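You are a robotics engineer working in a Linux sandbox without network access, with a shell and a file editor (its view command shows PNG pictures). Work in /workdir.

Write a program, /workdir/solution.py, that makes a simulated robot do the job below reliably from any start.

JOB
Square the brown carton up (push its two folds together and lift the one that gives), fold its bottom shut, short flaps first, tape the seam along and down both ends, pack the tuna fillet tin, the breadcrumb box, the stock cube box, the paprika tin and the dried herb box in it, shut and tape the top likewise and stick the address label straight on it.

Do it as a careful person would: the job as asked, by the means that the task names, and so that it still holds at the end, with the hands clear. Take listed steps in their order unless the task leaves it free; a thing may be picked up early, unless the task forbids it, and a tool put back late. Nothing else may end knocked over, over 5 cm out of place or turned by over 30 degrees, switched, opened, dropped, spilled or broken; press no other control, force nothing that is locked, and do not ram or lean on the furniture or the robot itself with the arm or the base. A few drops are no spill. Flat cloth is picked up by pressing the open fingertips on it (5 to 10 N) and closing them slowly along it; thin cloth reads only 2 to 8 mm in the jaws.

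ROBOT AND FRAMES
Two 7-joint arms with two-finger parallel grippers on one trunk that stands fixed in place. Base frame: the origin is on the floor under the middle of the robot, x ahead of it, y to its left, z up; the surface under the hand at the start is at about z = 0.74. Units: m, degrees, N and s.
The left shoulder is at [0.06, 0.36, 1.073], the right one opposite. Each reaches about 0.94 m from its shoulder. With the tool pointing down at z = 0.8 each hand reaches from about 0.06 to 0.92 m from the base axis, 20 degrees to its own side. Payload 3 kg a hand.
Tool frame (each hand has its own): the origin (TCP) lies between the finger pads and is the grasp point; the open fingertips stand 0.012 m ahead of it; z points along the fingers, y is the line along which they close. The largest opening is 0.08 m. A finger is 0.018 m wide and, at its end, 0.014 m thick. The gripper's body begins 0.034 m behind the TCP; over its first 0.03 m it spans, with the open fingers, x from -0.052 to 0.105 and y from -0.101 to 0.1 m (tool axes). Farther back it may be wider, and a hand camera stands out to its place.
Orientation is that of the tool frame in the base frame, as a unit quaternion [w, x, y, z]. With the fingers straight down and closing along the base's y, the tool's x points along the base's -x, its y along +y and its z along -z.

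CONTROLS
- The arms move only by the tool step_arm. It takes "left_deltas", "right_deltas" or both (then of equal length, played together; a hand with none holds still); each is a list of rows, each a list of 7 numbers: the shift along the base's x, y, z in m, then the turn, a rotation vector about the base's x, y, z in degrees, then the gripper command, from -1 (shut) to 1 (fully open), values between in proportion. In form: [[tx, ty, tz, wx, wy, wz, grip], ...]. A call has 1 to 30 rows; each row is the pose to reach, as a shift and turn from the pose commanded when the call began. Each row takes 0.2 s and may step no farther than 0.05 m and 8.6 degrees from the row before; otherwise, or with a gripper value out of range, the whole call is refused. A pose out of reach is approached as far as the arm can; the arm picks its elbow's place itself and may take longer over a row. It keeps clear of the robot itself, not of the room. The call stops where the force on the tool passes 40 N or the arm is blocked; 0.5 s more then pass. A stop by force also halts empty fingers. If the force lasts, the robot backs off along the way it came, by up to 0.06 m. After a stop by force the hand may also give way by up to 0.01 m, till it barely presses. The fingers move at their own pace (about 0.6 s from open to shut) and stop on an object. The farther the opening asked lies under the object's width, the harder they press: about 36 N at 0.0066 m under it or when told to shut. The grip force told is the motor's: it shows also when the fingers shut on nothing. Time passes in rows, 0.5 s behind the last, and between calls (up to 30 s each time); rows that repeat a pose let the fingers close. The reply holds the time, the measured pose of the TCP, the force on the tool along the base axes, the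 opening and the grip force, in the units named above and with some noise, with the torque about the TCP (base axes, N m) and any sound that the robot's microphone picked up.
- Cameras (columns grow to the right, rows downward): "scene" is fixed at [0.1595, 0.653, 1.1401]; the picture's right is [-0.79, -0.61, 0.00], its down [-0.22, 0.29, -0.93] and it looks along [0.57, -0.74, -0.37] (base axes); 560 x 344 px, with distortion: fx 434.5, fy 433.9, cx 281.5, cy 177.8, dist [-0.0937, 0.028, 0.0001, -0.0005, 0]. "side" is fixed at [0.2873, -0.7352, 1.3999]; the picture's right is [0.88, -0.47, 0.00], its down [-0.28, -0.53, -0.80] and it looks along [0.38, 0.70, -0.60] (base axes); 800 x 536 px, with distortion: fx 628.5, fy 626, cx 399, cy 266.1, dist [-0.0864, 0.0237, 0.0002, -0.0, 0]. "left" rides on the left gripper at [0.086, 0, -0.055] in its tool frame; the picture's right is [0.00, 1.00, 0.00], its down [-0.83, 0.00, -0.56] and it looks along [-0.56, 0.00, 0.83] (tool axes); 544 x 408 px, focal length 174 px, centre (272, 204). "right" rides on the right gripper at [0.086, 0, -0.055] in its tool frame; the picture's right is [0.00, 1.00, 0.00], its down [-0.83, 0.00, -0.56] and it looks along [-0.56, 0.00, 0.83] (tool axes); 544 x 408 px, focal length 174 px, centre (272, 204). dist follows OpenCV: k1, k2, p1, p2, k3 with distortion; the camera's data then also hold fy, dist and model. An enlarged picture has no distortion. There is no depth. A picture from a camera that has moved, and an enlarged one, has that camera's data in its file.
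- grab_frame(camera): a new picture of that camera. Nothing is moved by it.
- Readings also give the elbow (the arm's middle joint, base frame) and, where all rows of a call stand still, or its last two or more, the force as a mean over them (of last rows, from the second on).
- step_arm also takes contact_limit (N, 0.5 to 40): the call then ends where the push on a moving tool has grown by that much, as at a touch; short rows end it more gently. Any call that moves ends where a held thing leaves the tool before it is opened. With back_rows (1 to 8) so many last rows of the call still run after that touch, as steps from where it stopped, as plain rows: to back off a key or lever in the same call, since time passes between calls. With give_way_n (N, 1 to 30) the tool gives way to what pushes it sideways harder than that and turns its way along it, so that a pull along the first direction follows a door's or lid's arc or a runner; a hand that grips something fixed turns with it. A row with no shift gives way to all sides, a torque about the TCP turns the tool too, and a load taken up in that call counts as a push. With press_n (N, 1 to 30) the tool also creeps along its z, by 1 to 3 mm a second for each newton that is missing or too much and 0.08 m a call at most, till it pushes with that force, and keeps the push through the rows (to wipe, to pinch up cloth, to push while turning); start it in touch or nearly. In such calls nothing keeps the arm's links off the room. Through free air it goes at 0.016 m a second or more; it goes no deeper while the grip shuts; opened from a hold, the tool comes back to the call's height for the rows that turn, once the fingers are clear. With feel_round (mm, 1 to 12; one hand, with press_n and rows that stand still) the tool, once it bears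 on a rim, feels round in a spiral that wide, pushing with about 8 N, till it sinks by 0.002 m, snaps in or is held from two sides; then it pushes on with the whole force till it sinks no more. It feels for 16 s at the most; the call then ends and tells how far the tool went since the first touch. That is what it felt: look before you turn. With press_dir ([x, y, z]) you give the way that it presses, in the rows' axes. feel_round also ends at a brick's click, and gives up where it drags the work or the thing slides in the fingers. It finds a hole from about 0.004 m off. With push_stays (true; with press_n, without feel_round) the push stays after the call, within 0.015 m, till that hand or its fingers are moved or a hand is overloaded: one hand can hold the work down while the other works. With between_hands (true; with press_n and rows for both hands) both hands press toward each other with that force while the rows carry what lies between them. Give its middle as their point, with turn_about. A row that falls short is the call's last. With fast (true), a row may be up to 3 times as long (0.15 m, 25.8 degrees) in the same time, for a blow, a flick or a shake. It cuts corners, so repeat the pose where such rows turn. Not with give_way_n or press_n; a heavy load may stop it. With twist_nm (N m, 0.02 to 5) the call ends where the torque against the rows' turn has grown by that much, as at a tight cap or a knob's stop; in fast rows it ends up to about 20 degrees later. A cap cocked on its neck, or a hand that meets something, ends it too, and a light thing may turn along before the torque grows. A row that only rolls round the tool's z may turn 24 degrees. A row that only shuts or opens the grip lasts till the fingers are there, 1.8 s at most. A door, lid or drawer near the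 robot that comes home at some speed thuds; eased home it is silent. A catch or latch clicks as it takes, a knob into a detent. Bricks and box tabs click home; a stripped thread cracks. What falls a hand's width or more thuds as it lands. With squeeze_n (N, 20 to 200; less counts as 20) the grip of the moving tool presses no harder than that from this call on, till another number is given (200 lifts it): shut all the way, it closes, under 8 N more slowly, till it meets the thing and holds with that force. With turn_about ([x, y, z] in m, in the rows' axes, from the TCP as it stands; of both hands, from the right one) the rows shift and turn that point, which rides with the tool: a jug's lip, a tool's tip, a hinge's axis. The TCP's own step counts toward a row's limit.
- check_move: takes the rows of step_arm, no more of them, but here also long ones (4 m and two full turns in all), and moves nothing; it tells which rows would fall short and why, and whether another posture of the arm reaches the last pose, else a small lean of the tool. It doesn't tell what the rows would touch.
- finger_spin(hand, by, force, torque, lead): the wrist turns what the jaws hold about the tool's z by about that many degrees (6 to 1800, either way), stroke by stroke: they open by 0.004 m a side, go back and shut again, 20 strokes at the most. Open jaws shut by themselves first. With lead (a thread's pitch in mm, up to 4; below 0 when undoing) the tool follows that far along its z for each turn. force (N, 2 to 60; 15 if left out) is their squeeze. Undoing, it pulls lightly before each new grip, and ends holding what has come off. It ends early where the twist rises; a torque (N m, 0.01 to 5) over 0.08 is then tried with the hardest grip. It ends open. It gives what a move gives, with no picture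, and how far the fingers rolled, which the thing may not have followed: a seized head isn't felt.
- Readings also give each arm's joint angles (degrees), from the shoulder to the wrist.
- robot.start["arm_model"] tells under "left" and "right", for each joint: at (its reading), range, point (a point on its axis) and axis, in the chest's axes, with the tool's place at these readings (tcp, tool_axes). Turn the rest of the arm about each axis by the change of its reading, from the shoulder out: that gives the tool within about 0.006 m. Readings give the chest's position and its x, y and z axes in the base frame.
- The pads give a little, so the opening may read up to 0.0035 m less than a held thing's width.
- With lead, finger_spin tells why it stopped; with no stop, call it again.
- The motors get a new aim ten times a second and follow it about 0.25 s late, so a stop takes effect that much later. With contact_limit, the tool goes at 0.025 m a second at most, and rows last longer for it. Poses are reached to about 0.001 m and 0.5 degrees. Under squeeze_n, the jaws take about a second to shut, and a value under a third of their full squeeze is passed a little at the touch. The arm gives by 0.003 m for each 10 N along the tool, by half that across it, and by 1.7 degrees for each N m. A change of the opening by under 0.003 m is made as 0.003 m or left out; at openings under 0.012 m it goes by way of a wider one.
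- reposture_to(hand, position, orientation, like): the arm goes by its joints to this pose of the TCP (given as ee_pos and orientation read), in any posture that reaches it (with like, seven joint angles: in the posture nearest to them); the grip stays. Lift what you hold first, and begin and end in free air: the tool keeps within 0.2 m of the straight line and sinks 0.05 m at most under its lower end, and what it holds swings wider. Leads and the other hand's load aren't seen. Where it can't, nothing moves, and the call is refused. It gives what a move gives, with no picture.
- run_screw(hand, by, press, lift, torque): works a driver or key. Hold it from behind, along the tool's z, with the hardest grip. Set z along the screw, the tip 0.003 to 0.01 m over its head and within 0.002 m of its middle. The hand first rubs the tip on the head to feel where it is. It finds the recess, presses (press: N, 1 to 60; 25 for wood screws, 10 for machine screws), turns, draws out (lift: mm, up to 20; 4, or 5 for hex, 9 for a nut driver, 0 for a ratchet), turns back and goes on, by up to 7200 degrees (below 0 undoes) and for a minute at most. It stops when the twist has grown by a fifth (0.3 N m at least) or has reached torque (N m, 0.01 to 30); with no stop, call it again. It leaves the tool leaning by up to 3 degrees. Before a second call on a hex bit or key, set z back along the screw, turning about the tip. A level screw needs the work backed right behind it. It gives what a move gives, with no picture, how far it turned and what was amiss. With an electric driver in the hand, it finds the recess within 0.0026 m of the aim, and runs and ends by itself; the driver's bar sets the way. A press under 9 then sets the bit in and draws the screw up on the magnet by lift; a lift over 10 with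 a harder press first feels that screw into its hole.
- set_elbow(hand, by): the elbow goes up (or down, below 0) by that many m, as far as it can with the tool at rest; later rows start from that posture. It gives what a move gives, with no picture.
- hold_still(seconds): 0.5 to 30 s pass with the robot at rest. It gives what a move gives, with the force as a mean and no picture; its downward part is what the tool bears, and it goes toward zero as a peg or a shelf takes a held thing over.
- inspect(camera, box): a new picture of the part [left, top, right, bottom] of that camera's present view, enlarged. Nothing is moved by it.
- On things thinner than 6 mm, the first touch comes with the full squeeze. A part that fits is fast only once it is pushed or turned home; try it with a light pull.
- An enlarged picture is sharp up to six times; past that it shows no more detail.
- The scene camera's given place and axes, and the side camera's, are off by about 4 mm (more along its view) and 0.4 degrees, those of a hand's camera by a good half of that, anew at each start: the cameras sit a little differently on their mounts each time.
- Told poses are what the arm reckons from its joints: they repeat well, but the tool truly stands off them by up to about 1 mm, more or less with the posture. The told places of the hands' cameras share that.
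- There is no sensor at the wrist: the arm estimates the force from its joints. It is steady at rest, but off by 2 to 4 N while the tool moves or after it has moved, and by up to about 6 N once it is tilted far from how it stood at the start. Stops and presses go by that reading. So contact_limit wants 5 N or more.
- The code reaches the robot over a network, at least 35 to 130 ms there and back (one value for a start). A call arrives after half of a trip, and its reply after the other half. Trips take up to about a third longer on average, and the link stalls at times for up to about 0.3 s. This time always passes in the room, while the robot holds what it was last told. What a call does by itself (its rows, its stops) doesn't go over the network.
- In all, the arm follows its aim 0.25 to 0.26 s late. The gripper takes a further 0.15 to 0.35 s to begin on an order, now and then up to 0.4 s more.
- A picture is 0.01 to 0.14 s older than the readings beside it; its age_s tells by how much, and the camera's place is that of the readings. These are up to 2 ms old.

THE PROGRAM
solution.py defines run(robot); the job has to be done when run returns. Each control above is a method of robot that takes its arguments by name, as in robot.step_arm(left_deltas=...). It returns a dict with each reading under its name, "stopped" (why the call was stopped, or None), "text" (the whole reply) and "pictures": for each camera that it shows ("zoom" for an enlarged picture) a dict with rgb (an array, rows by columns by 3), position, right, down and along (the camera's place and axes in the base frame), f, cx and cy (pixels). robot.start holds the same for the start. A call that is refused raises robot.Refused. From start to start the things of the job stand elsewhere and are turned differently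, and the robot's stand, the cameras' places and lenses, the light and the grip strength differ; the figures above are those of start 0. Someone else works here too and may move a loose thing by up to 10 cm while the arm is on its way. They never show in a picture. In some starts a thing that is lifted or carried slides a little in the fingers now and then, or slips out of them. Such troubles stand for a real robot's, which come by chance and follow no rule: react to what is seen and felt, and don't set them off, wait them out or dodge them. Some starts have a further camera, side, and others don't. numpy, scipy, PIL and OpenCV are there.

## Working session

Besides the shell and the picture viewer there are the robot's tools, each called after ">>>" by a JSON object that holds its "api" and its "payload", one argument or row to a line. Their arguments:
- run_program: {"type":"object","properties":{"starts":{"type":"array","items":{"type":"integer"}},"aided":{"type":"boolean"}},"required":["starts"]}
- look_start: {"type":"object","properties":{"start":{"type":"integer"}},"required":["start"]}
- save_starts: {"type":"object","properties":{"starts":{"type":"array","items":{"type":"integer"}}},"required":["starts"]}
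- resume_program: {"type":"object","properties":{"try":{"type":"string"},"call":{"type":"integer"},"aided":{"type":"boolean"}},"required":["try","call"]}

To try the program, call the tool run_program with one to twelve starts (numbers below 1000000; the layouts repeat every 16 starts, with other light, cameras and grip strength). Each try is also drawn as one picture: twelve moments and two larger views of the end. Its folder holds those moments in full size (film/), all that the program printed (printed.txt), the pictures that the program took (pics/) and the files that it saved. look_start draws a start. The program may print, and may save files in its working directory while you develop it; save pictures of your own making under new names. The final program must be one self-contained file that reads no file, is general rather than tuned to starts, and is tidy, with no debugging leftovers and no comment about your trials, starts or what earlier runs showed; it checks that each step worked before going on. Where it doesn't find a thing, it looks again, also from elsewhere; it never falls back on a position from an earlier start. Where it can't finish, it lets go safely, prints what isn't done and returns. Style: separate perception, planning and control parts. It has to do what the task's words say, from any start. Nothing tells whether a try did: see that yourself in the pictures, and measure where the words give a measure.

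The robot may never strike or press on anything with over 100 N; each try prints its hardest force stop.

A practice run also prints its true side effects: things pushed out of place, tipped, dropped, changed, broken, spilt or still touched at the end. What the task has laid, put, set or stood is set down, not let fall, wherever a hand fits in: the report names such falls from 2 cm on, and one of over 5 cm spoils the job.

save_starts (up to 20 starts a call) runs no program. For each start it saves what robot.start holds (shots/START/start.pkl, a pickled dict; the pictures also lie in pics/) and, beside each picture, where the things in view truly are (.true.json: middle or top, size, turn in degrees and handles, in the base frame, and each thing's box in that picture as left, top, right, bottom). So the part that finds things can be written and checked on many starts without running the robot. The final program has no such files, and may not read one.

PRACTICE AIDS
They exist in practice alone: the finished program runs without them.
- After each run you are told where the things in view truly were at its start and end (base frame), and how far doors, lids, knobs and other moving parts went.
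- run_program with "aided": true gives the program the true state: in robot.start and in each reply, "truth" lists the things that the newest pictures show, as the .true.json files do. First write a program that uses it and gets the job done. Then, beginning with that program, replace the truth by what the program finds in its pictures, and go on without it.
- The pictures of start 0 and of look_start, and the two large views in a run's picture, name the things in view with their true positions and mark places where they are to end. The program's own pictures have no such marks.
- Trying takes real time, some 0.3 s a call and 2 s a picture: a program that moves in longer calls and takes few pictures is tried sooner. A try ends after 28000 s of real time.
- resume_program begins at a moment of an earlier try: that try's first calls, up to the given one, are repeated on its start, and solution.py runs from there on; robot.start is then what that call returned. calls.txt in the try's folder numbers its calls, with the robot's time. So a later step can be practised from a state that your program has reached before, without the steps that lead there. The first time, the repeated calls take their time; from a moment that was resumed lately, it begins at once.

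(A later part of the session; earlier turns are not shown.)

```bash
cd /workdir; sed -n 1,330p src/e_job.py
```

```text
# =============================================================================
# The job
# =============================================================================

class Job:
    """The steps of the job. Each begins with a look, so that it can be tried again."""

    def __init__(self, robot):
        self.arms = Arms(robot)
        self.eyes = Eyes(self.arms)
        self.mat = self.carton = self.views = self.gun = self.seat = self.label = self.clutter = None
        self.goods = dict.fromkeys(GOODS)       # those still to be packed, as last seen

    def steps(self):
        return [("look the bench over", self.survey),
                ("square the carton up", self.square_up),
                ("stand the carton on end", self.stand_up),
                ("fold the bottom's short flaps", self.fold_short_flaps),
                ("shut and tape the bottom", self.seal),
                ("turn the carton over", self.turn_over),
                ("spread the top's long flaps", self.open_top),
                *((f"pack the {name}", partial(self.pack, name)) for name in GOODS),
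                ("fold the top's short flaps", self.fold_short_flaps),
                ("shut and tape the top", self.seal),
                ("stick the label on", self.stick_label)]

    # ---- looking --------------------------------------------------------------------------------

    def survey(self):
        for y in (-0.3, -0.5, -0.15):
            self.arms.travel({"left": above("left", 0.6, y + 0.45), "right": above("right", 0.6, y)})
            views = [self.eyes.wide(hand) for hand in HANDS]
            self.mat = find_mat(views[1])
            if self.mat is not None:
                break
        expect(self.mat is not None, "the mat is not to be seen")
        self.arms.travel({hand: beside(hand, work_spot(self.mat)) for hand in HANDS})
        views += [self.eyes.zoom(hand, mat_box(self.mat).corners(), 0.025) for hand in HANDS]
        self.eyes.mounts, self.mat = calibrate_mounts(views, HANDS * 2, self.mat)
        self.clutter = Clutter(self.mat)
        self.look_for_gun()
        self.look_at_goods()

    def search(self, hand, places, reach, find):
        """Look at the bench round each place in turn, until the thing is found."""
        for x, y in places:
            self.arms.travel({hand: above(hand, min(x - 0.04, 0.68), y)})
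            found = find(self.eyes.zoom(hand, Box(np.array([x, y, TABLE + 0.04]), 0, (*reach, 0.08)).corners()))
            if found is not None:
                return found
        return None

    def look_for_gun(self):
        places = [(0.7, self.mat[1] - offset) for offset in (0.33, 0.42, 0.22)]
        gun = self.search("right", places, (0.42, 0.3), find_gun)
        expect(gun, "the tape gun is not to be seen")
        self.gun = gun

    def look_at_goods(self, wanted="label"):
        """Note where the goods, the label and the clutter are; look further until the wanted thing shows."""
        def note(view):
            found = {name: find_good(view, name) for name in self.goods}
            self.goods.update({name: box for name, box in found.items() if box})
            found["label"] = find_label(view, LABEL_HEIGHT)
            self.label = found["label"] or self.label
            if self.label:
                carton = carton_boxes(self.carton) if self.carton and not self.carton.lying else []
                self.clutter.update(view, [*filter(None, self.goods.values()), *label_boxes(self.label), mat_box(self.mat), *carton])
            return found[wanted]

        places = [(x, self.mat[1] + offset) for x, offset in ((0.73, 0.35), (0.66, 0.28), (0.73, 0.48), (0.6, 0.45))]
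        expect(self.search("left", places, (0.44, 0.44), note), f"the {wanted} is not to be seen")

    def obstacles(self, but=None):
        goods = [box for name, box in self.goods.items() if box and name != but]
        return [self.clutter, *gun_boxes(self.gun), *label_boxes(self.label), *goods]

    def locate(self, guess, unsure=(), hands=HANDS, skew_spread=3, others=()):
        """Find the carton, which has about this shape or one of the others, from beside it."""
        for margin, aside in ((0.06 if others else 0.008, 0), (0.1, 0), (0.1, -0.06)):
            self.arms.move_both({hand: beside(hand, guess.centre + X * aside) for hand in hands})
            self.views = [self.eyes.zoom(hand, carton_strokes(guess)[:, 0], margin) for hand in hands]
            carton, support = max((find_carton(self.views, shape, self.mat, unsure, skew_spread) for shape in (guess, *others)),
                                  key=lambda found: found[1])
            if support > 0.55 and np.linalg.norm(carton.centre - guess.centre) < margin + 0.03:
                break
        if "left" in hands:
            self.arms.shift("left", Y * 0.1)
        expect(support > 0.55, "the carton is not to be seen as it should be")
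        self.carton = carton
        return carton

    def locate_flat(self):
        for x, margin in ((0.62, 0.045), (0.56, 0.12), (0.68, 0.12)):
            self.arms.travel({"right": above("right", x, self.mat[1])})
            views = [self.eyes.zoom("right", mat_box(self.mat).corners(), margin)]
            guess = place_carton(views, Carton(*self.mat[:2], -90, FLAT_SKEW, lying=True), self.mat, 60)
            self.carton, support = fit_carton(views, guess, 0.1, 0.1)
            if support > 0.5:
                return self.carton
        raise Stalled("the flat carton is not to be seen")

    # ---- squaring up ----------------------------------------------------------------------------

    def square_up(self):
        if self.carton and self.carton.skew > 62:
            return
        goal = plan_squaring(self.mat, self.obstacles())
        merit = partial(squaring_merit, mat=self.mat, obstacles=self.obstacles())
        for slides in range(6):
            flat = self.locate_flat()
            near = np.linalg.norm(flat.centre - goal.centre) < 0.015 and abs(flat.yaw - goal.yaw) < 2.5 + 0.5 * slides
            if near and merit(flat) > merit(goal) - 0.003 * (1 + slides):
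                break
            self.slide_flat(flat, goal)
        else:
            raise Stalled("the flat carton does not slide into place")
        arms, path = self.arms, Squaring(flat)
        apart = path.both(FLAT_SKEW, -0.013)
        arms.travel({hand: shifted(pose, Z * 0.012) for hand, pose in apart.items()})
        arms.move_both(apart, path.both(FLAT_SKEW, 0.016), step=0.004, rest=2)
        arms.move_both(*(path.both(angle, 0.016) for angle in (4, 6, 8, 10, 13, 16, 20)), step=0.003)
        expect(-arms.force("left") @ flat.along > 12, "the fold does not rise")
        arms.move_both(*(path.both(angle, np.interp(angle, (66, 72), (0.004, 0.002)), np.interp(angle, (66, 84), (0, 0.005)))
                         for angle in range(24, 85, 6)), step=0.01, rest=1)
        arms.shift("left", Z * 0.003 - flat.along * 0.012, Z * 0.1 - flat.along * 0.05)
        arms.travel({"left": beside("left", flat.centre + Y * 0.1)})
        # Card springs back, so the folds are bent well past square.
        arms.move("right", *(path.right(angle, 0, np.interp(angle, (100, 125), (0.005, 0.007)))
                             for angle in (*range(90, 130, 6), 134)), step=0.015, rest=1)
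        arms.move("right", *(path.right(angle, 0, np.interp(angle, (100, 125), (-0.003, 0.005)))
                             for angle in range(128, 73, -6)), step=0.015, rest=1)
        arms.shift("right", flat.along * 0.03 + Z * 0.05, flat.along * 0.03 + Z * 0.15)
        expect(self.locate(path.result(76), skew_spread=8).skew > 62, "the carton does not stay open")

    def slide_flat(self, flat, goal):
        arms = self.arms
        arms.travel({"right": Pose(at_height(flat.centre, MAT + 0.028), down(flat.yaw + 90), OPEN)})
        arms.move("right", Pose(), press_n=6, rest=8)
        arms.move("right", *sliding(flat, goal, self.mat, arms.aim["right"].point[2]), press_n=6, step=0.01, turn=2)
        arms.shift("right", Z * 0.1)

    def stand_up(self):
        arms, lying = self.arms, self.carton
        if not lying.lying:
            return
        grasp = pinch(lying, upper_hinge(lying), 60)
        back, under = -grasp.frame[:, 2], np.cross(grasp.frame[:, 2], lying.along)
        goal = Carton(*work_spot(self.mat)[:2], 6, lying.skew, on_flaps=True)
        arms.travel({"left": beside("left", goal.centre + Y * 0.15),
                     "right": shifted(grasp, back * 0.08 + Z * 0.06)._replace(opening=OPEN)})
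        arms.move("right", shifted(grasp, under * 0.015 + back * 0.05), shifted(grasp, under * 0.015))
        arms.move("right", shifted(grasp, under * 0.01)._replace(opening=0.03), grasp._replace(opening=SHUT), step=0.003, rest=3)
        try:
            expect(arms.pose("right").opening > 0.0015, "the fingers miss the flap")
            arms.move("right", *standing_up(lying))
            arms.move("right", shifted(standing(goal), Z * 0.025), rest=1)
            arms.move("right", shifted(standing(goal), -Z * 0.008), step=0.004, contact_limit=8)
        finally:
            arms.grip("right", 0.04)
        arms.shift("right", Z * 0.07)
        arms.park("right")
        self.locate(goal)

    # ---- flaps ----------------------------------------------------------------------------------

    def spread_long_flaps(self, angle):
        """Bend both long flaps outward, so that a hand has room between them."""
        def fingers(angle, radius, gap=0.0):
            return {hand: spreading(self.carton, hand, angle, radius, gap) for hand in HANDS}

        inside = fingers(0, 0.058, 0.012)
        self.arms.move_both({hand: shifted(pose, Z * 0.055) for hand, pose in inside.items()}, inside)
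        self.arms.move_both(*(fingers(bend, np.interp(bend, (60, 70), (0.058, 0.05))) for bend in (*range(0, angle, 10), angle)),
                            step=0.008, rest=1)
        sprung = 0.55 * (angle - 8)
        self.arms.move_both(*(fingers(bend, 0.055) for bend in np.arange(angle - 10, sprung - 20, -10)), step=0.015)
        self.arms.move_both({hand: shifted(self.arms.aim[hand], Z * 0.08 + Y * SIDE[hand] * 0.02) for hand in HANDS})
        self.locate(self.carton.with_folds(left=-sprung, right=-sprung), HANDS)

    def open_top(self):
        self.spread_long_flaps(165)
        expect(max(self.carton.fold(hand) for hand in HANDS) < -70, "the long flaps do not stay spread")

    def fold_short_flaps(self):
        self.locate(self.carton, WALLS)
        if max(self.carton.fold(hand) for hand in HANDS) > -25:
            self.spread_long_flaps(80)
        for name in ("near", "far"):
            carton, start = self.carton, self.carton.fold(name)
            if start > 48:
                continue
            tips = [folding_short(carton, name, angle)
                    for angle in (start, *(a for a in (5, 10, 15, 22, *range(30, 121, 10), 125) if a > start + 2))]
            self.arms.move("right", shifted(tips[0], Z * 0.04), shifted(tips[0], Z * 0.008), rest=2)
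            self.arms.move("right", *tips, step=0.006, rest=1)
            self.arms.move("right", *(folding_short(carton, name, angle) for angle in range(120, 49, -10)), step=0.012)
            self.arms.shift("right", Z * 0.09)
            self.locate(replace(carton.with_folds(**{name: 62}), skew=max(carton.skew, 86)), [name])
            expect(self.carton.fold(name) > 48, f"the {name} flap does not stay folded")

    def fold_long_flap(self, hand, offset=0.0):
        carton, start = self.carton, self.carton.fold(hand)
        outward = carton.wall(hand)[1]
        behind = folding_long(carton, hand, start - 21, offset)
        self.arms.move(hand, shifted(behind, Z * 0.12 + outward * 0.06), shifted(behind, outward * 0.05), behind)
        self.arms.move(hand, *(folding_long(carton, hand, angle, offset) for angle in np.arange(90, start - 15, -10)[::-1]),
                       step=0.009, rest=1)

    def shut_long_flaps(self):
        """Fold the long flaps over the short ones; the left hand ends holding both down at the near end."""
        arms, carton = self.arms, self.carton
        if carton.fold("right") < 0:
            hold = holding_short(carton)
            arms.move("right", shifted(hold, Z * 0.1), shifted(hold, Z * 0.045))
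            arms.move("right", hold, step=0.008, rest=1)
            self.fold_long_flap("left")
            arms.shift("right", Z * 0.12, Z * 0.12 - carton.across * 0.15)
        else:
            self.fold_long_flap("left")
        self.fold_long_flap("right", 0.05)
        arms.move("right", folding_long(carton, "right", 96, 0.05), step=0.004)
        arms.move("left", on_lid(carton, -0.04, 0.027, 0.002), on_lid(carton, -0.06, 0.02, 0.002, 20),
                  on_lid(carton, -0.07, 0, 0.002, 45), step=0.01, turn=4)
        arms.move("left", on_lid(carton, -0.07, 0, -0.006, 45), step=0.004, rest=1)
        arms.shift("right", Z * 0.08 - carton.across * 0.08)
        self.locate(replace(carton, flaps=(90,) * 4), hands=["right"])

    # ---- taping ---------------------------------------------------------------------------------

    def seal(self):
        self.shut_long_flaps()
        rest = self.take_gun()
        try:
            self.lay_tape()
        finally:
            self.put_gun_back(rest)
        self.arms.shift("left", (Z + Y) * 0.05, Z * 0.12 + Y * 0.12)
        carton = self.locate(self.carton)
        expect(tape_cover(self.views, carton) > 0.9, "the tape does not cover the seam")

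    def take_gun(self):
        """Gives the pose in which the gun lay."""
        arms = self.arms
        self.look_for_gun()
        for _ in range(6):
            seen, grasp = self.gun, gun_grasp(self.gun)
            arms.travel({"right": shifted(grasp, Z * 0.15 - heading(seen.yaw) * 0.01)})
            gun = find_gun(self.eyes.zoom("right", Box(seen.hub - heading(seen.yaw) * 0.05, seen.yaw, (0.24, 0.2, 0)).corners()))
            if gun is None or np.linalg.norm(gun.hub - seen.hub) > 0.01:
                self.look_for_gun()
                continue
            self.gun, grasp = gun, gun_grasp(gun)
            arms.move("right", shifted(grasp, Z * 0.045))
            if not arms.move("right", grasp, step=0.004, contact_limit=10) and 0.016 < arms.grip("right", SHUT) < 0.027:
                with suppress(Stalled):
                    arms.shift("right", *(Z * height for height in (0.004, 0.012, 0.025, 0.25)), step=GENTLE)
                if arms.pose("right").opening > 0.016:
                    return grasp
            arms.grip("right", grasp.opening)
        raise Stalled("the tape gun cannot be grasped")

    def look_at_seat(self):
        self.seat = find_seat(self.eyes.wide("right"), self.arms.pose("right"))
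        expect(self.seat, "the tape gun has left the hand")

    def put_gun_back(self, rest):
        arms = self.arms
        away = unit(at_height(arms.aim["right"].point - self.carton.centre, 0))
        with suppress(Stalled):
            arms.shift("right", away * 0.015 + Z * 0.01, Z * 0.12 - self.carton.across * 0.17, step=GENTLE)
        arms.move("right", Pose(gun_swing(self.carton), rest.frame), Pose(rest.point + Z * 0.2), Pose(rest.point + Z * 0.08),
                  step=GENTLE)
        with suppress(Stalled):
            self.look_at_seat()
            arms.move("right", shifted(seated(rest, self.seat), Z * 0.015)._replace(opening=SHUT), step=GENTLE)
            arms.shift("right", -Z * 0.016, step=0.004, contact_limit=12)
        arms.grip("right", rest.opening)
        arms.shift("right", Z * 0.25)

    def roll(self, *places, step=0.005):
        """Take the roller through these places; tells whether tape came off the roll."""
        self.arms.move("right", *(seated(rolling(self.carton, *place), self.seat) for place in places), step=step, turn=4)
        return "rip" in self.arms.heard

    def start_strip(self, place, inward, depth):
        """Ease the roller against the card until it lays tape; gives a place just deeper than that."""
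        for travelled in np.arange(0, depth, 0.002):
            if self.roll(np.add(place, np.multiply(inward, travelled))):
                return np.add(place, np.multiply(inward, travelled + 0.001))
        raise Stalled("the tape does not take")

    def roll_along_top(self, place, until, lean):
        """Roll toward the robot, bearing down more wherever the roll falls silent."""
        silent, count = 0.0, int((place[0] - until) / 0.012) + 1
        stride = np.array([until - place[0], 0, lean - place[2]]) / count
        for _ in range(count):
            place = place + stride
            silent = 0.0 if self.roll(place, step=0.007) else silent - stride[0]
            if silent > 0.03:
                place, silent = self.start_strip(place, (0, -1, 0), 0.008), 0.0
        return place

    def lay_tape(self):
        """Up the far wall, along the seam, down the near wall, and cut."""
        arms, carton = self.arms, self.carton
        ready = rolling(carton, END + 0.022, 0.03, 5)
        arms.move("right", Pose(gun_swing(carton)), Pose(frame=ready.frame), shifted(ready, -carton.across * 0.03), step=GENTLE)
        self.look_at_seat()
        self.roll((END + 0.022, 0.03, 5), (END + 0.022, -0.04, 5), step=GENTLE)
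        along, _, _ = self.start_strip((END + 0.014, -0.04, 5), (-1, 0, 0), 0.022)
        self.roll((along, -0.04, 5), (along, -0.027, 5))
        if not self.roll((along, -0.009, 5)):
            along, _, _ = self.start_strip((along - 0.001, -0.009, 5), (-1, 0, 0), 0.008)
        self.roll((along, -0.007, 5), (along + 0.009, -0.002, 5), (along + 0.006, 0.012, 10), (END, 0.016, 15), (END - 0.012, 0.016, 25))
        place = self.start_strip((END - 0.012, 0.013, 25), (0, -1, 0), 0.016)
        place = self.roll_along_top(place, 0.02, 25)
        side = on_lid(carton, 0.02, 0.055, 0.004)
        arms.shift("left", Z * 0.02, Z * 0.05 + carton.across * 0.1)
        arms.move("left", shifted(side, Z * 0.03 + carton.across * 0.06), side)
        arms.move("left", Pose(), press_n=14, press_dir=[0, 0, -1], push_stays=True, rest=8)
        place = self.roll_along_top(place, -0.04, 50)
        _, height, _ = self.roll_along_top(place, 0.004 - END, 50)
        self.roll((0.004 - END, height + 0.009, 50), (-END - 0.02, height + 0.009, 50),
                  (-END - 0.029, 0.004, 50), (-END - 0.029, -0.018, 50))
        along, _, _ = self.start_strip((-END - 0.021, -0.018, 50), (1, 0, 0), 0.024)
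        if not self.roll((along, -0.012, 50), (along, -0.043, 50)):
            along, _, _ = self.start_strip((along + 0.001, -0.043, 50), (1, 0, 0), 0.008)
```

```bash
cd /workdir; sed -n 331,700p src/e_job.py
```

```text
        for lean in range(46, 25, -4):
            self.roll((along, -0.043, lean))
            if "snap" in arms.heard:
                break
        cut = "snap" in arms.heard
        self.roll((along - 0.035, -0.043, lean), step=0.01)
        expect(cut, "the tape does not part on the blade")

    # ---- turning over ---------------------------------------------------------------------------

    def turn_over(self):
        carton, spot = self.carton, work_spot(self.mat)
        if not carton.on_flaps:
            return
        on_end = spot + X * 0.01 + Z * (END - BOARD / 2)
        self.turn_quarter(carton.centre - carton.along * 0.03, carton.yaw, -50, on_end + Z * 0.03)
        upright = Carton(*spot[:2], 0, 180 - carton.skew)
        self.turn_quarter(on_end + [-0.024, 0, 0.04], 0, -80, upright.centre + [0.04, 0, 0.0255])
        self.locate(upright, WALLS)

    def turn_quarter(self, start, yaw, roll, goal):
        """Clamp the long walls at one point, tip the carton away from the robot, and set that point down at the goal."""
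        def raised(poses, height):
            return {hand: shifted(pose, Z * height) for hand, pose in poses.items()}

        arms, squeeze, lift = self.arms, -0.004, MAT + 0.195
        arms.move_both(raised(clamping(start, yaw, roll, 0.045), 0.08), clamping(start, yaw, roll, 0.016))
        arms.move_both(clamping(start, yaw, roll, squeeze), step=0.005, rest=1)
        expect((arms.force("left") - arms.force("right"))[1] > 6, "the hands do not meet the carton")
        arms.move_both(*(clamping(at_height(start + (goal - start) * share, lift), yaw * (1 - share), roll + 90 * share, squeeze)
                         for share in np.linspace(0, 1, 7)), clamping(goal + Z * 0.01, 0, roll + 90, squeeze), step=0.02, turn=5)
        arms.move_both(clamping(goal, 0, roll + 90, squeeze), clamping(goal, 0, roll + 90, 0.012), step=0.004)
        arms.move_both(raised(clamping(goal, 0, roll + 90, 0.047), 0.08))

    # ---- packing --------------------------------------------------------------------------------

    def pack(self, name):
        for _ in range(10):
            self.arms.park("right")
            try:
                self.look_at_goods(name)
                obstacles = self.obstacles(but=name) + carton_boxes(self.carton)
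                kind, plan = plan_packing(name, self.goods[name], self.carton, obstacles)
                expect(plan, "no hand can get at it")
            except Stalled:
                if not self.shows_inside(name, "left"):
                    raise
                break
            plan = self.close_in(name, plan)
            if plan and kind == "drag":
                self.drag(plan)
            elif plan and self.transfer(plan, kind == "pack") and kind == "pack" and self.shows_inside(name, plan.hand):
                break
        else:
            raise Stalled("it does not stay in the fingers")
        del self.goods[name]

    def shows_inside(self, name, hand):
        self.arms.travel({hand: peering(self.carton, self.arms.aim[hand].frame)}, CARRY + 0.04)
        return lies_in(self.eyes.zoom(hand, self.carton.panels()[::3, 0], 0.04), self.carton, name)

    def close_in(self, name, plan):
        """Hover over a thing and correct the plan by a close look; gives None if the thing has moved."""
        box = self.goods[name]
        if plan.hand == "right":
            self.arms.park("left")
        self.arms.travel({plan.hand: shifted(plan.grasp, -plan.grasp.frame[:, 2] * 0.11)}, CARRY + 0.06)
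        seen = find_good(self.eyes.zoom(plan.hand, replace(box, size=tuple(np.add(box.size, (0.04, 0.04, 0)))).corners()), name)
        if seen is None or np.linalg.norm(seen.centre - box.centre) > 0.008:
            return None
        return plan._replace(grasp=carried(plan.grasp, box, replace(seen, yaw=box.yaw + wrap(seen.yaw - box.yaw, 180))))

    def drag(self, plan):
        arms, (_, hand, press, release) = self.arms, plan
        arms.move(hand, shifted(press, -press.frame[:, 2] * 0.03), shifted(press, Z * 0.004))
        arms.move(hand, Pose(), press_n=5, press_dir=[0, 0, -1], rest=6)
        arms.move(hand, Pose(at_height(release.point, arms.aim[hand].point[2])), press_n=5, press_dir=[0, 0, -1], step=0.008)
        arms.shift(hand, Z * 0.01, Z * 0.01 - press.frame[:, 2] * 0.1)

    def transfer(self, plan, inside):
        """Pick a thing up and set it down; tells whether it got there."""
        arms, (_, hand, grasp, release) = self.arms, plan
        try:
            return self.pick(hand, grasp) and self.put(hand, release, inside)
        except Stalled as trouble:
            print(f"Trying again: {trouble}.")
            if arms.aim[hand].opening == SHUT and arms.pose(hand).opening > grasp.opening - PLAY - 0.006:
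                self.put(hand, grasp, False)
            arms.back_off(hand)
            return False

    def pick(self, hand, grasp):
        arms, back = self.arms, -grasp.frame[:, 2]
        arms.move(hand, shifted(grasp, back * 0.025))
        held = not arms.move(hand, grasp, step=0.004, contact_limit=10) and abs(arms.grip(hand, SHUT) - grasp.opening + PLAY) < 0.006
        if not held:
            arms.grip(hand, grasp.opening)
        arms.move(hand, Pose(grasp.point + Z * 0.01), Pose(grasp.point + Z * 0.01 + back * 0.07), step=GENTLE)
        return held

    def put(self, hand, release, inside):
        arms = self.arms
        over = Pose(at_height(release.point, CARRY), release.frame)
        entry = shifted(over, self.carton.across * 0.16) if inside else over
        arms.travel({hand: entry}, CARRY)
        arms.move(hand, over, Pose(release.point + Z * 0.015))
        arms.move(hand, Pose(release.point), step=0.004, contact_limit=10)
        arms.grip(hand, release.opening - 0.004)
        arms.move(hand, Pose(release.point - release.frame[:, 2] * 0.11))
        return True

    # ---- label ----------------------------------------------------------------------------------

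    def stick_label(self):
        arms = self.arms
        self.look_at_goods()
        grasp, ahead = label_grasp(self.label), heading(self.label.yaw)
        arms.travel({"left": shifted(grasp, Z * 0.06 - ahead * 0.08)})
        arms.move("left", shifted(grasp, -ahead * 0.04))
        arms.move("left", grasp, step=0.008, rest=1)
        arms.grip("left", SHUT)
        arms.shift("left", Z * 0.01 - ahead * 0.02, Z * 0.04 - ahead * 0.05, Z * 0.1 - ahead * 0.1, step=0.006)
        carton = self.locate(self.carton, hands=["right"])
        arms.park("right")
        path = laying_label(carton)
        arms.travel({"left": shifted(path[0], Z * 0.04 - carton.along * 0.018)}, carton.lid[2] + 0.15)
        arms.move("left", *path, step=0.005)
        arms.grip("left", 0.012)
        arms.shift("left", -carton.along * 0.03, step=0.003)
        arms.shift("left", Z * 0.05 - carton.along * 0.06, step=0.01)
        arms.park("left")
        for along in (0.04, 0, -0.04):
            dab = Pose(label_place(carton) + carton.along * along + Z * TIP, down(carton.yaw), 0.03)
            arms.travel({"right": shifted(dab, Z * 0.01)}, carton.lid[2] + 0.03)
            arms.move("right", shifted(dab, -Z * 0.003), step=0.004, rest=1)
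        arms.travel({"right": above("right", carton.x, carton.y)})
        label = find_label(self.eyes.zoom("right", carton_strokes(carton)[:, 0]), carton.lid[2])
        expect(label and abs(label.yaw - carton.yaw) < 6, "the label does not lie straight on the carton")

    # ---- when a step stalls ---------------------------------------------------------------------

    def attempt(self, title, step):
        """Try a step up to three times; tells whether it was done."""
        for tries in range(3):
            try:
                if tries:
                    self.take_stock()
                step()
                return True
            except Stalled as trouble:
                print(f"Could not {title}: {trouble}.")
                self.let_go()
        return False

    def let_go(self):
        for move, hand in product((self.arms.back_off, self.arms.park), HANDS):
            with suppress(Stalled):
                move(hand)

    def take_stock(self):
        """See how the carton was left."""
        known = self.carton
        if known and known.lying:
            upended = Carton(*work_spot(self.mat)[:2], 6, 75, on_flaps=True)
            self.locate(known, skew_spread=8, others=[upended, *(replace(known, skew=skew) for skew in range(15, 80, 15))])
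        elif known:
            turned = [Carton(*work_spot(self.mat)[:2], 0)] if known.on_flaps else []
            self.locate(known, WALLS, others=[replace(known, flaps=(62, 30, 62, 30)), *turned])


def run(robot):
    job = Job(robot)
    steps = job.steps()
    for index, (title, step) in enumerate(steps):
        if not job.attempt(title, step):
            print("Not done: " + "; ".join(title for title, _ in steps[index:]) + ".")
            return
    job.let_go()
    print("The carton is packed, taped and labelled.")
```

```bash
cd /workdir; cat src/b_perception.py
```

```text
# =============================================================================
# Perception
# =============================================================================

WOOD = np.array([0.418, 0.335, 0.247])      # shares of red, green and blue in the bench
# Each colour is a stretch, from pale to deep, in the plane of
# (red less blue, green less their mean), both as shares of the sum.
COLOURS = {
    "blue": ((-0.045, -0.003), (-0.32, -0.012)),
    "yellow": ((0.075, 0.020), (0.38, 0.095)),
    "green": ((0.000, 0.028), (-0.03, 0.220)),
    "red": ((0.045, -0.020), (0.55, -0.200)),
    "purple": ((-0.018, -0.032), (-0.14, -0.200)),
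    "brown": ((0.150, 0.001), (0.23, 0.001)),
    "orange": ((0.330, -0.008), (0.55, -0.030)),
    "mat": ((-0.045, 0.055), (-0.075, 0.070)),
    "grey": ((-0.020, 0.000), (0.02, 0.000)),
}
PACKAGING = dict(zip(GOODS, ("blue", "yellow", "green", "red", "purple")))
FRINGES = {"red": "purple", "yellow": "green", "green": "mat"}      # colour: whose blurred rim mimics it


def morph(mask, operation, size):
    kernel = cv2.getStructuringElement(cv2.MORPH_ELLIPSE, (size, size))
    return cv2.morphologyEx(mask.astype(np.uint8), operation, kernel) > 0


def hulls(mask, least_area):
    contours = cv2.findContours(mask.astype(np.uint8), cv2.RETR_EXTERNAL, cv2.CHAIN_APPROX_SIMPLE)[0]
    return [cv2.convexHull(c)[:, 0].astype(float) for c in contours if cv2.contourArea(c) >= least_area]


def white_balance(picture):
    """Gains that give the bench its true colour and a brightness of one half."""
    rgb = picture["rgb"].astype(np.float32) / 255
    hue, saturation, value = cv2.split(cv2.cvtColor(rgb, cv2.COLOR_RGB2HSV))
    wood = rgb[(hue > 15) & (hue < 50) & (saturation > 0.28) & (saturation < 0.6) & (value > 0.25)]
    if len(wood) < 2000:
        return np.ones(3, np.float32)
    total = wood.sum(axis=1, keepdims=True)
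    return (WOOD / np.median(wood / total, axis=0) * 1.5 / np.median(total)).astype(np.float32)


class View:
    """A picture of a hand's camera, with its geometry and its colours."""

    def __init__(self, picture, gains, mount):
        self.picture = picture
        self.focal = picture["f"]
        self.middle = np.array([picture["cx"], picture["cy"]]) - 0.5
        self.origin, self.axes = self.placed(mount)
        rgb = cv2.GaussianBlur(picture["rgb"].astype(np.float32) / 255 * gains, (0, 0), 0.7)
        red, green, blue = cv2.split(rgb)
        total = red + green + blue + 0.01
        self.shape = total.shape
        self.brightness = total / 3
        warm, leafy = (red - blue) / total, (green - (red + blue) / 2) / total * 2.5
        self.deep_red = (warm > 0.12) & (leafy < -0.17)
        self.greener = 3 * (green - red * WOOD[1] / WOOD[0])        # than wood or cardboard, in light or shade
        self.tone = np.dstack([self.greener, 2 * (blue - red * WOOD[2] / WOOD[0]), self.brightness])
        self.unlike = {}
        for colour, ((x0, y0), (x1, y1)) in COLOURS.items():
            x, y, dx, dy = warm - x0, leafy - y0 * 2.5, x1 - x0, (y1 - y0) * 2.5
            depth = np.clip((x * dx + y * dy) / (dx * dx + dy * dy), 0, 1)
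            self.unlike[colour] = np.hypot(x - depth * dx, y - depth * dy)
        self.least_unlike = np.min(list(self.unlike.values()), axis=0)
        self.white = (self.brightness > 0.55) & (self.unlike["grey"] < 0.07)

    def placed(self, mount):
        """The camera's place and axes, given the shift and turn of its mount."""
        axes = np.array([self.picture[name] for name in ("right", "down", "along")])
        turn = Rotation.from_rotvec(np.radians(mount[3:])).as_matrix()
        return np.array(self.picture["position"]) + mount[:3] @ axes, turn @ axes

    def pixels(self, points, mount=None):
        origin, axes = (self.origin, self.axes) if mount is None else self.placed(mount)
        local = (points - origin) @ axes.T
        return self.middle + self.focal * local[..., :2] / np.maximum(local[..., 2:], 1e-2)

    def on_plane(self, pixels, z):
        rays = (np.asarray(pixels, float) - self.middle) / self.focal @ self.axes[:2] + self.axes[2]
        return self.origin + rays * (z - self.origin[2]) / np.minimum(rays[..., 2:], -1e-3)

    def scale(self, points):
        """Pixels per metre at these points."""
        return self.focal / np.maximum((points - self.origin) @ self.axes[2], 1e-2)

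    def shows(self, pixels, margin=0):
        return np.all((pixels >= margin) & (pixels <= np.array(self.shape[::-1]) - 1 - margin), axis=-1)

    def sample(self, image, pixels):
        places = pixels.reshape(len(pixels), -1, 2).astype(np.float32)
        values = cv2.remap(image.astype(np.float32), places, None, cv2.INTER_LINEAR)
        return values.reshape(pixels.shape[:-1] + image.shape[2:])

    def mask(self, colour):
        return (self.unlike[colour] <= self.least_unlike) & (self.brightness > 0.1)

    def share(self, colour, points):
        """How much of each of these points shows this colour."""
        return self.sample(self.mask(colour), self.pixels(points))

    def outlines(self, colour, least_area):
        """The convex outlines of the patches of one colour."""
        mask = self.mask(colour)
        if colour in FRINGES:
            mask &= ~morph(morph(self.mask(FRINGES[colour]), cv2.MORPH_OPEN, 5), cv2.MORPH_DILATE, 7)
        mask |= self.white & morph(morph(mask, cv2.MORPH_OPEN, 3), cv2.MORPH_DILATE, 9)       # print and gloss
        core = morph(morph(mask, cv2.MORPH_CLOSE, 3), cv2.MORPH_OPEN, 5)
        rim = self.unlike[colour] < np.minimum(self.unlike["brown"], self.unlike["mat"])
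        return hulls(morph(core, cv2.MORPH_CLOSE, 9) | (morph(core, cv2.MORPH_DILATE, 5) & rim), least_area)

    def inside(self, outline):
        return cv2.fillConvexPoly(np.zeros(self.shape, np.uint8), outline.astype(np.int32), 1) > 0

    def covered(self, box):
        """The part of the picture that a box takes up."""
        return self.inside(cv2.convexHull(self.pixels(box.corners()).astype(np.float32))[:, 0])

    def edges_near(self, ends, reach, image):
        """For short strokes in the picture: their normals, the offset of the best edge and its strength."""
        tangents = ends[:, 1] - ends[:, 0]
        tangents /= np.linalg.norm(tangents, axis=1, keepdims=True) + 1e-9
        normals = tangents[:, ::-1] * [1, -1]
        offsets = np.arange(-reach - 1.5, reach + 1.6, 0.5)
        places = ends[:, :1] + normals[:, None] * offsets[:, None]
        profile = np.mean([self.sample(image, places + tangents[:, None] * slide) for slide in (-3, -1, 1, 3)], axis=0)
        steps = np.linalg.norm((profile[:, 6:] - profile[:, :-6]).reshape(len(ends), len(offsets) - 6, -1), axis=2)
        best = np.argmax(steps * (1 - 0.4 * (offsets[3:-3] / reach) ** 2), axis=1)
        return normals, offsets[3:-3][best], steps.max(axis=1) * self.shows(places[:, [0, -1]], 3).all(axis=1)


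def fit_outline(view, outline, points_of, starts):
    """Fit a convex solid to a convex outline; gives its parameters and the misfit in metres."""
    angles = np.arange(0, 360, 10)
    directions = np.array([cos(angles), sin(angles)])
    extent = (outline @ directions).max(axis=0)

    def misfit(parameters):
        points = points_of(parameters)
        return ((view.pixels(points) @ directions).max(axis=0) - extent) / view.scale(points[0]) * 1000

    best = min((least_squares(misfit, start, loss="soft_l1", x_scale="jac", max_nfev=25) for start in starts),
               key=lambda result: result.cost)
    return best.x, np.sqrt(np.mean(best.fun ** 2)) / 1000


def fit_edges(views, images, strokes_of, start, spread, reaches, least_step, seen_at=None):
    """Pull a model onto the edges in pictures; gives its parameters and the share of strokes that found an edge.

    strokes_of(parameters) gives for each view the pixels of both ends of short strokes along the model's edges,
    seen_at(parameters) those of them that should show, and spread how far each parameter may be off.
    """
    start, spread = np.array(start, float), np.array(spread, float)
    parameters, support = start, 0.0
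    for reach in reaches:
        matches, expected = [], 0
        seen = seen_at(parameters) if seen_at else [True] * len(views)
        for view, image, ends, wanted in zip(views, images, strokes_of(parameters), seen):
            chosen = np.flatnonzero(wanted & view.shows(ends[:, 0], reach + 5))
            normals, offsets, steps = view.edges_near(ends[chosen] if len(chosen) else ends[:1], reach, image)
            found = np.flatnonzero(steps[:len(chosen)] > least_step)
            targets = ends[chosen[found], 0] + normals[found] * offsets[found, None]
            matches.append((chosen[found], normals[found], targets))
            expected += len(chosen)

        def misfits(values):
            return np.concatenate([np.sum((ends[chosen, 0] - targets) * normals, axis=1)
                                   for ends, (chosen, normals, targets) in zip(strokes_of(values), matches)])

        weights = 0.4 / np.sqrt(1 + (misfits(parameters) / (0.4 * reach)) ** 2)
        scaled = least_squares(lambda v: np.r_[misfits(start + v * spread) * weights, v],
                               (parameters - start) / spread, loss="soft_l1", f_scale=0.5, max_nfev=4).x
        parameters = start + scaled * spread
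        support = np.sum(np.abs(misfits(parameters)) < 2) / max(expected, 1)
    return parameters, support


def rectangle_strokes(centre, yaw, size, count=24):
    corners = centre + (np.array([[-1, -1, 0], [1, -1, 0], [1, 1, 0], [-1, 1, 0]]) * [*size, 0] / 2) @ rotation(Z, yaw).T
    sides = np.roll(corners, -1, axis=0) - corners
    shares = np.linspace(0.05, 0.95, count)[:, None] + [0, 0.01]
    return (corners[:, None, None] + sides[:, None, None] * shares[..., None]).reshape(-1, 2, 3)


Gun = namedtuple("Gun", "hub yaw")
Seat = namedtuple("Seat", "sag sink")       # how far the gun has turned and slid in the fingers


def find_mat(view):
    """The middle of the cutting mat, roughly."""
    cell = 0.005
    points = grid(np.arange(0.3, 1.1, cell), np.arange(-0.9, 0.5, cell), MAT)
    cover = cv2.boxFilter(view.share("mat", points), -1, tuple(round(side / cell) for side in MAT_SIZE[::-1]),
                          borderType=cv2.BORDER_CONSTANT)
    return points[cover >= 0.99 * cover.max()].mean(axis=0) if cover.max() > 0.12 else None


def calibrate_mounts(views, hands, mat):
    """How each hand's camera sits on its mount, from how the views disagree about the mat; and the mat's middle."""
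    def mounts_of(values):
        return dict(zip(HANDS, values[5:].reshape(2, 6)))

    def strokes_of(values):
        strokes = rectangle_strokes(at_height(values, MAT - 0.001), values[2], values[3:5], 40)
        return [view.pixels(strokes, mounts_of(values)[hand]) for view, hand in zip(views, hands)]

    values, _ = fit_edges(views, [np.clip(view.greener, 0, 0.6) for view in views], strokes_of,
                          np.r_[mat[:2], 0, MAT_SIZE, np.zeros(12)],
                          [0.03, 0.03, 2, 0.0015, 0.0015] + [0.002, 0.002, 0.003, 0.2, 0.2, 0.2] * 2,
                          (14, 10, 6, 4, 3, 2, 2), 0.15)
    return mounts_of(values), at_height(values, MAT)


def find_good(view, name):
    """The packet of this name, resting on the bench or the mat."""
    size, found = GOODS[name], []

    def box_of(values):
        return Box(at_height(values, TABLE + size[2] / 2), values[2], size)

    for outline in view.outlines(PACKAGING[name], 60):
        rough = view.on_plane(outline.mean(axis=0), TABLE + size[2] / 2)
        area = cv2.contourArea(outline.astype(np.float32)) / view.scale(rough) ** 2
        inside = view.inside(outline)
        coloured = view.mask(PACKAGING[name])[inside]
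        if not (0.4 < area / (size[0] * size[1]) < 4 and view.shows(outline, 2).all() and coloured.mean() > 0.25
                and np.mean(coloured | view.white[inside]) > 0.6 and np.median(view.brightness[inside]) > 0.22):
            continue
        values, misfit = fit_outline(view, outline, lambda v: box_of(v).corners(),
                                     [(*rough[:2], yaw) for yaw in (0, 60, 120)])
        found.append((misfit, box_of(values)))
    misfit, box = min(found, key=lambda item: item[0], default=(1, None))
    return box if misfit < 0.0045 else None


def find_gun(view):
    """The tape gun on the bench, by the red hub of its roll and its red handle."""
    cell = 0.004
    points = grid(np.arange(0.45, 1.0, cell), np.arange(-1.0, 0.3, cell), GUN_TOP)
    radii = np.hypot(*np.mgrid[-12:13, -12:13]) * cell
    disc, ring = radii < HUB - cell, (radii > HUB + cell) & (radii < ROLL - cell)
    likeness = cv2.filter2D(view.sample(view.deep_red, view.pixels(points)), -1, disc / disc.sum() - ring / ring.sum())
    if likeness.max() < 0.8:
        return None
    angles = np.arange(0, 360, 10)[:, None] + [0, 1]
    rim = np.stack([cos(angles), sin(angles), 0 * angles], axis=-1) * HUB
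    values, _ = fit_edges([view], [view.greener], lambda v: [view.pixels(at_height(v, GUN_TOP) + rim)],
                          points[likeness > 0.97 * likeness.max()].mean(axis=0)[:2], (0.01, 0.01), (8, 4, 3), 0.08)
    hub = at_height(values, GUN_TOP)
    handle = grid(np.linspace(-0.055, 0.035, 19), np.linspace(-0.014, 0.014, 15), 0) + HANDLE_FROM_HUB
    yaws = np.arange(-90, 90, 0.5)
    cover = view.sample(view.deep_red, view.pixels(np.array([hub + handle @ rotation(Z, yaw).T for yaw in yaws]))).mean(axis=(1, 2))
    if cover.max() < 0.4:
        return None
    return Gun(hub, np.average(yaws, weights=np.maximum(cover - 0.6 * cover.max(), 0)))


def find_seat(view, tool):
    """How the gun sits in the hand that took this picture, by the edges of its handle."""
    edges = np.array([[[x + step, side * 0.0105, -0.008] for step in (0, 0.001)]
                      for side in (-1, 1) for x in np.linspace(0.02, 0.088, 30)])

    def strokes_of(values):
        held = edges @ (rotation(Y, values[0]) @ rotation(Z, values[3])).T + [0, values[2], values[1]]
        return [view.pixels(tool.point + held @ tool.frame.T)]

    red = cv2.GaussianBlur(morph(view.deep_red, cv2.MORPH_CLOSE, 15).astype(np.float32), (0, 0), 1)
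    values, support = fit_edges([view], [red], strokes_of, np.zeros(4), (8, 0.01, 0.003, 4), (40, 25, 12, 6, 3), 0.4)
    return Seat(*values[:2]) if support > 0.6 else None


def find_label(view, z):
    """The address label, lying level at this height; its yaw points away from the robot."""
    def strokes_of(values):
        return [view.pixels(rectangle_strokes(at_height(values, z), values[2], LABEL))]

    for outline in hulls(morph(morph(view.white, cv2.MORPH_CLOSE, 7), cv2.MORPH_OPEN, 15), 400):
        corners = cv2.boxPoints(cv2.minAreaRect(view.on_plane(outline, z)[:, :2].astype(np.float32) * 1000)) / 1000
        short, long = sorted(np.diff(corners[:3], axis=0), key=np.linalg.norm)
        if abs(np.linalg.norm(long) - LABEL[0]) < 0.02 and abs(np.linalg.norm(short) - LABEL[1]) < 0.02:
            values, support = fit_edges([view], [view.tone], strokes_of, [*corners.mean(axis=0), yaw_of(long)],
                                        (0.01, 0.01, 10), (8, 4, 3), 0.06)
            label = Box(at_height(values, z), wrap(values[2], 180), (*LABEL, 0.001))
            rims = [view.pixels(rectangle_strokes(label.centre, label.yaw, np.add(LABEL, grown))) for grown in (-0.008, 0.016)]
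            within, beyond = (view.sample(view.white, rim).mean() for rim in rims)
            if support > 0.6 and within > 0.7 and beyond < 0.2 and view.shows(rims[1]).all():
                return label
    return None


class Clutter:
    """Whatever else stands on the bench. Its height is not seen, so wide things count as tall."""
    CELL = 0.004

    def __init__(self, mat):
        self.points = grid(np.arange(0.52, 0.98, self.CELL), mat[1] + np.arange(0.05, 0.75, self.CELL), TABLE)
        self.taken = np.zeros(self.points.shape[:2], bool)
        self.gap = np.ones(self.taken.shape)

    def update(self, view, known):
        """Take in the part of the bench that this view shows, leaving out the known boxes."""
        other = morph((view.unlike["brown"] > 0.07) | (view.brightness < 0.24), cv2.MORPH_OPEN, 3)
        for box in known:
            other &= ~view.covered(replace(box, size=tuple(np.add(box.size, 0.016))))
        other = morph(other, cv2.MORPH_CLOSE, 9)
        levels = [view.pixels(self.points + Z * height) for height in (0.01, 0.025)]
        taken = np.all([view.sample(other, pixels) > 0.5 for pixels in levels], axis=0)
        self.taken = morph(np.where(view.shows(levels[0]) & view.shows(levels[1]), taken, self.taken), cv2.MORPH_OPEN, 5)
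        inward, outward = (cv2.distanceTransform(mask.astype(np.uint8), cv2.DIST_L2, 3) for mask in (self.taken, ~self.taken))
        self.gap = (np.minimum(outward, 100) - inward) * self.CELL

    def distance(self, points):
        cells = np.clip(np.round((points - self.points[0, 0])[..., :2] / self.CELL), 0, np.subtract(self.gap.shape, 1))
        gap = self.gap[cells[..., 0].astype(int), cells[..., 1].astype(int)]
        return np.maximum(gap, points[..., 2] - TABLE - np.maximum(0.056, -gap))


def panel_strokes():
    """Short strokes along the edges of a panel, in its own half-edges, and the two faces that meet at each."""
    strokes, faces = [], []
    for axis, count in ((0, 14), (1, 7)):
        for side, face, place in product((-1, 1), (-1, 1), np.linspace(-0.88, 0.88, count)):
            direction, first, second = np.eye(3)[axis], np.eye(3)[1 - axis] * side, Z * face
            strokes.append([first + second + direction * (place + step) for step in (0, 0.02)])
            faces.append([first, second])
    return np.array(strokes), np.array(faces)


PANEL_STROKES, PANEL_FACES = panel_strokes()


def carton_strokes(carton):
    panels = carton.panels()
    return (panels[:, None, None, 0] + np.einsum("sek,pkd->psed", PANEL_STROKES, panels[:, 1:])).reshape(-1, 2, 3)


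def carton_outline(carton, eye):
    """Which of the carton's strokes stand out against something well behind them, seen from this point."""
    panels, points = carton.panels(), carton_strokes(carton)[:, 0]
    normals = np.einsum("sek,pkd->psed", PANEL_FACES, panels[:, 1:]).reshape(-1, 2, 3)
    normals /= np.linalg.norm(normals, axis=2, keepdims=True)
    rays = (points - eye) / np.linalg.norm(points - eye, axis=1, keepdims=True)
    facing = np.einsum("sed,sd->se", normals, rays)
    outward = normals.sum(axis=1) - rays * facing.sum(axis=1, keepdims=True)
    probes = points + 0.004 * outward / (np.linalg.norm(outward, axis=1, keepdims=True) + 1e-9) + 0.012 * rays
    inverses = np.linalg.inv(panels[:, 1:])
    starts = np.einsum("pd,pdk->pk", eye - panels[:, 0], inverses)[:, None]
    spans = np.einsum("sd,pdk->psk", probes - eye, inverses) + 1e-12
    low, high = (-np.sign(spans) - starts) / spans, (np.sign(spans) - starts) / spans
    blocked = low.max(axis=2) < np.minimum(high.min(axis=2), 1)
    return (facing[:, 0] * facing[:, 1] < 0) & ~blocked.any(axis=0)


def place_carton(views, guess, mat, yaw_range):
    """Where a carton of this shape best covers the brown on the mat and none of the green."""
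    shrink, weights = 4, []
    for view in views:
        weight = view.covered(mat_box(mat)) * ((view.mask("brown") | view.mask("orange")) * 1.0 - view.mask("mat"))
        weights.append(cv2.resize(weight, None, fx=1 / shrink, fy=1 / shrink, interpolation=cv2.INTER_AREA))
    panels = guess.panels()
    quads = panels[:, None, 0] + np.array([[-1, -1], [1, -1], [1, 1], [-1, 1]]) @ panels[:, 1:3] - guess.centre

    def cover(move):
        moved = guess.centre + at_height(move, 0) + quads @ rotation(Z, move[2]).T
        total = 0.0
        for view, weight in zip(views, weights):
            canvas = np.zeros(weight.shape, np.uint8)
            for quad in ((view.pixels(moved) + 0.5) / shrink - 0.5) * 16:
                cv2.fillConvexPoly(canvas, quad.astype(np.int32), 1, shift=4)
            total += np.sum(weight * canvas) / weight.size
        return total - 0.02 * np.hypot(*move[:2])

    def climb(move):
        for steps in np.outer((8, 4, 2, 1), (0.002, 0.002, 1)):
            for _ in range(6):
                better = max([move, *(move + np.diag(steps)), *(move - np.diag(steps))], key=cover)
                if better is move:
                    break
                move = better
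        return move

    shifts = np.linspace(-0.1, 0.1, 7)
    moves = sorted(np.array(list(product(shifts, shifts, np.arange(-yaw_range, yaw_range + 1, 15)))), key=cover)
    move = max(map(climb, [np.zeros(3), *moves[-3:]]), key=cover)
    return replace(guess, x=guess.x + move[0], y=guess.y + move[1], yaw=guess.yaw + move[2])


def fit_carton(views, guess, skew_spread, fold_spread):
    """The carton that fits the edges in the pictures, from a close guess; and the share of its outline found."""
    def carton_of(values):
        return replace(guess, x=values[0], y=values[1], yaw=values[2], skew=values[3], flaps=tuple(values[4:]))

    def strokes_of(values):
        strokes = carton_strokes(carton_of(values))
        return [view.pixels(strokes) for view in views]

    values, support = fit_edges(views, [view.tone for view in views], strokes_of,
                                [guess.x, guess.y, guess.yaw, guess.skew, *guess.flaps],
                                [0.01, 0.01, 4, skew_spread, *[fold_spread] * 4], (12, 8, 5, 3), 0.05,
                                lambda values: [carton_outline(carton_of(values), view.origin) for view in views])
    return carton_of(values), support


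def outline_score(views, carton):
    """How many strokes of the carton's outline lie on an edge, less those that do not."""
    strokes, score = carton_strokes(carton), 0.0
    for view in views:
        ends = view.pixels(strokes[carton_outline(carton, view.origin)])
        ends = ends[view.shows(ends[:, 0], 10)]
        if len(ends):
            score += np.sum(np.minimum(view.edges_near(ends, 4, view.tone)[2] / 0.08, 1) - 0.6)
    return score


def find_carton(views, guess, mat, unsure=(), skew_spread=3):
    """The carton, anywhere on the mat and with the unsure flaps at any fold; and the share of its outline found."""
    fit = partial(fit_carton, views, skew_spread=skew_spread, fold_spread=15 if unsure else 1)
    carton, support = max(map(fit, (guess, place_carton(views, guess, mat, 45))), key=lambda found: found[1])
    for name in unsure:
        carton = max((carton.with_folds(**{name: fold}) for fold in range(-96, 91, 6)), key=partial(outline_score, views))
    return fit(carton) if unsure else (carton, support)


def tape_cover(views, carton):
    """The share of the seam that looks unlike the card on both sides of it."""
    stations = carton.lid + np.linspace(-0.1, 0.1, 21)[:, None, None] * carton.along
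    taped = []
    for view in views:
        left, seam, right = (view.sample(view.tone, view.pixels(stations + np.outer(offsets, carton.across))).mean(axis=1)
                             for offsets in ((0.036, 0.044), (-0.012, 0.012), (-0.036, -0.044)))
        taped.append(np.minimum(np.linalg.norm(seam - left, axis=1), np.linalg.norm(seam - right, axis=1)) > 0.15)
    return np.any(taped, axis=0).mean()


def lies_in(view, carton, name):
    """Whether the packet of this name shows inside the open carton."""
    cell = 0.004
    floor = grid(np.arange(-0.105, 0.105, cell), np.arange(-0.07, 0.07, cell), 0) @ rotation(Z, carton.yaw).T
    shown = morph(view.share(PACKAGING[name], carton.centre + floor) > 0.5, cv2.MORPH_OPEN, 3)
    return shown.sum() * cell ** 2 > 0.25 * GOODS[name][0] * GOODS[name][1]
```

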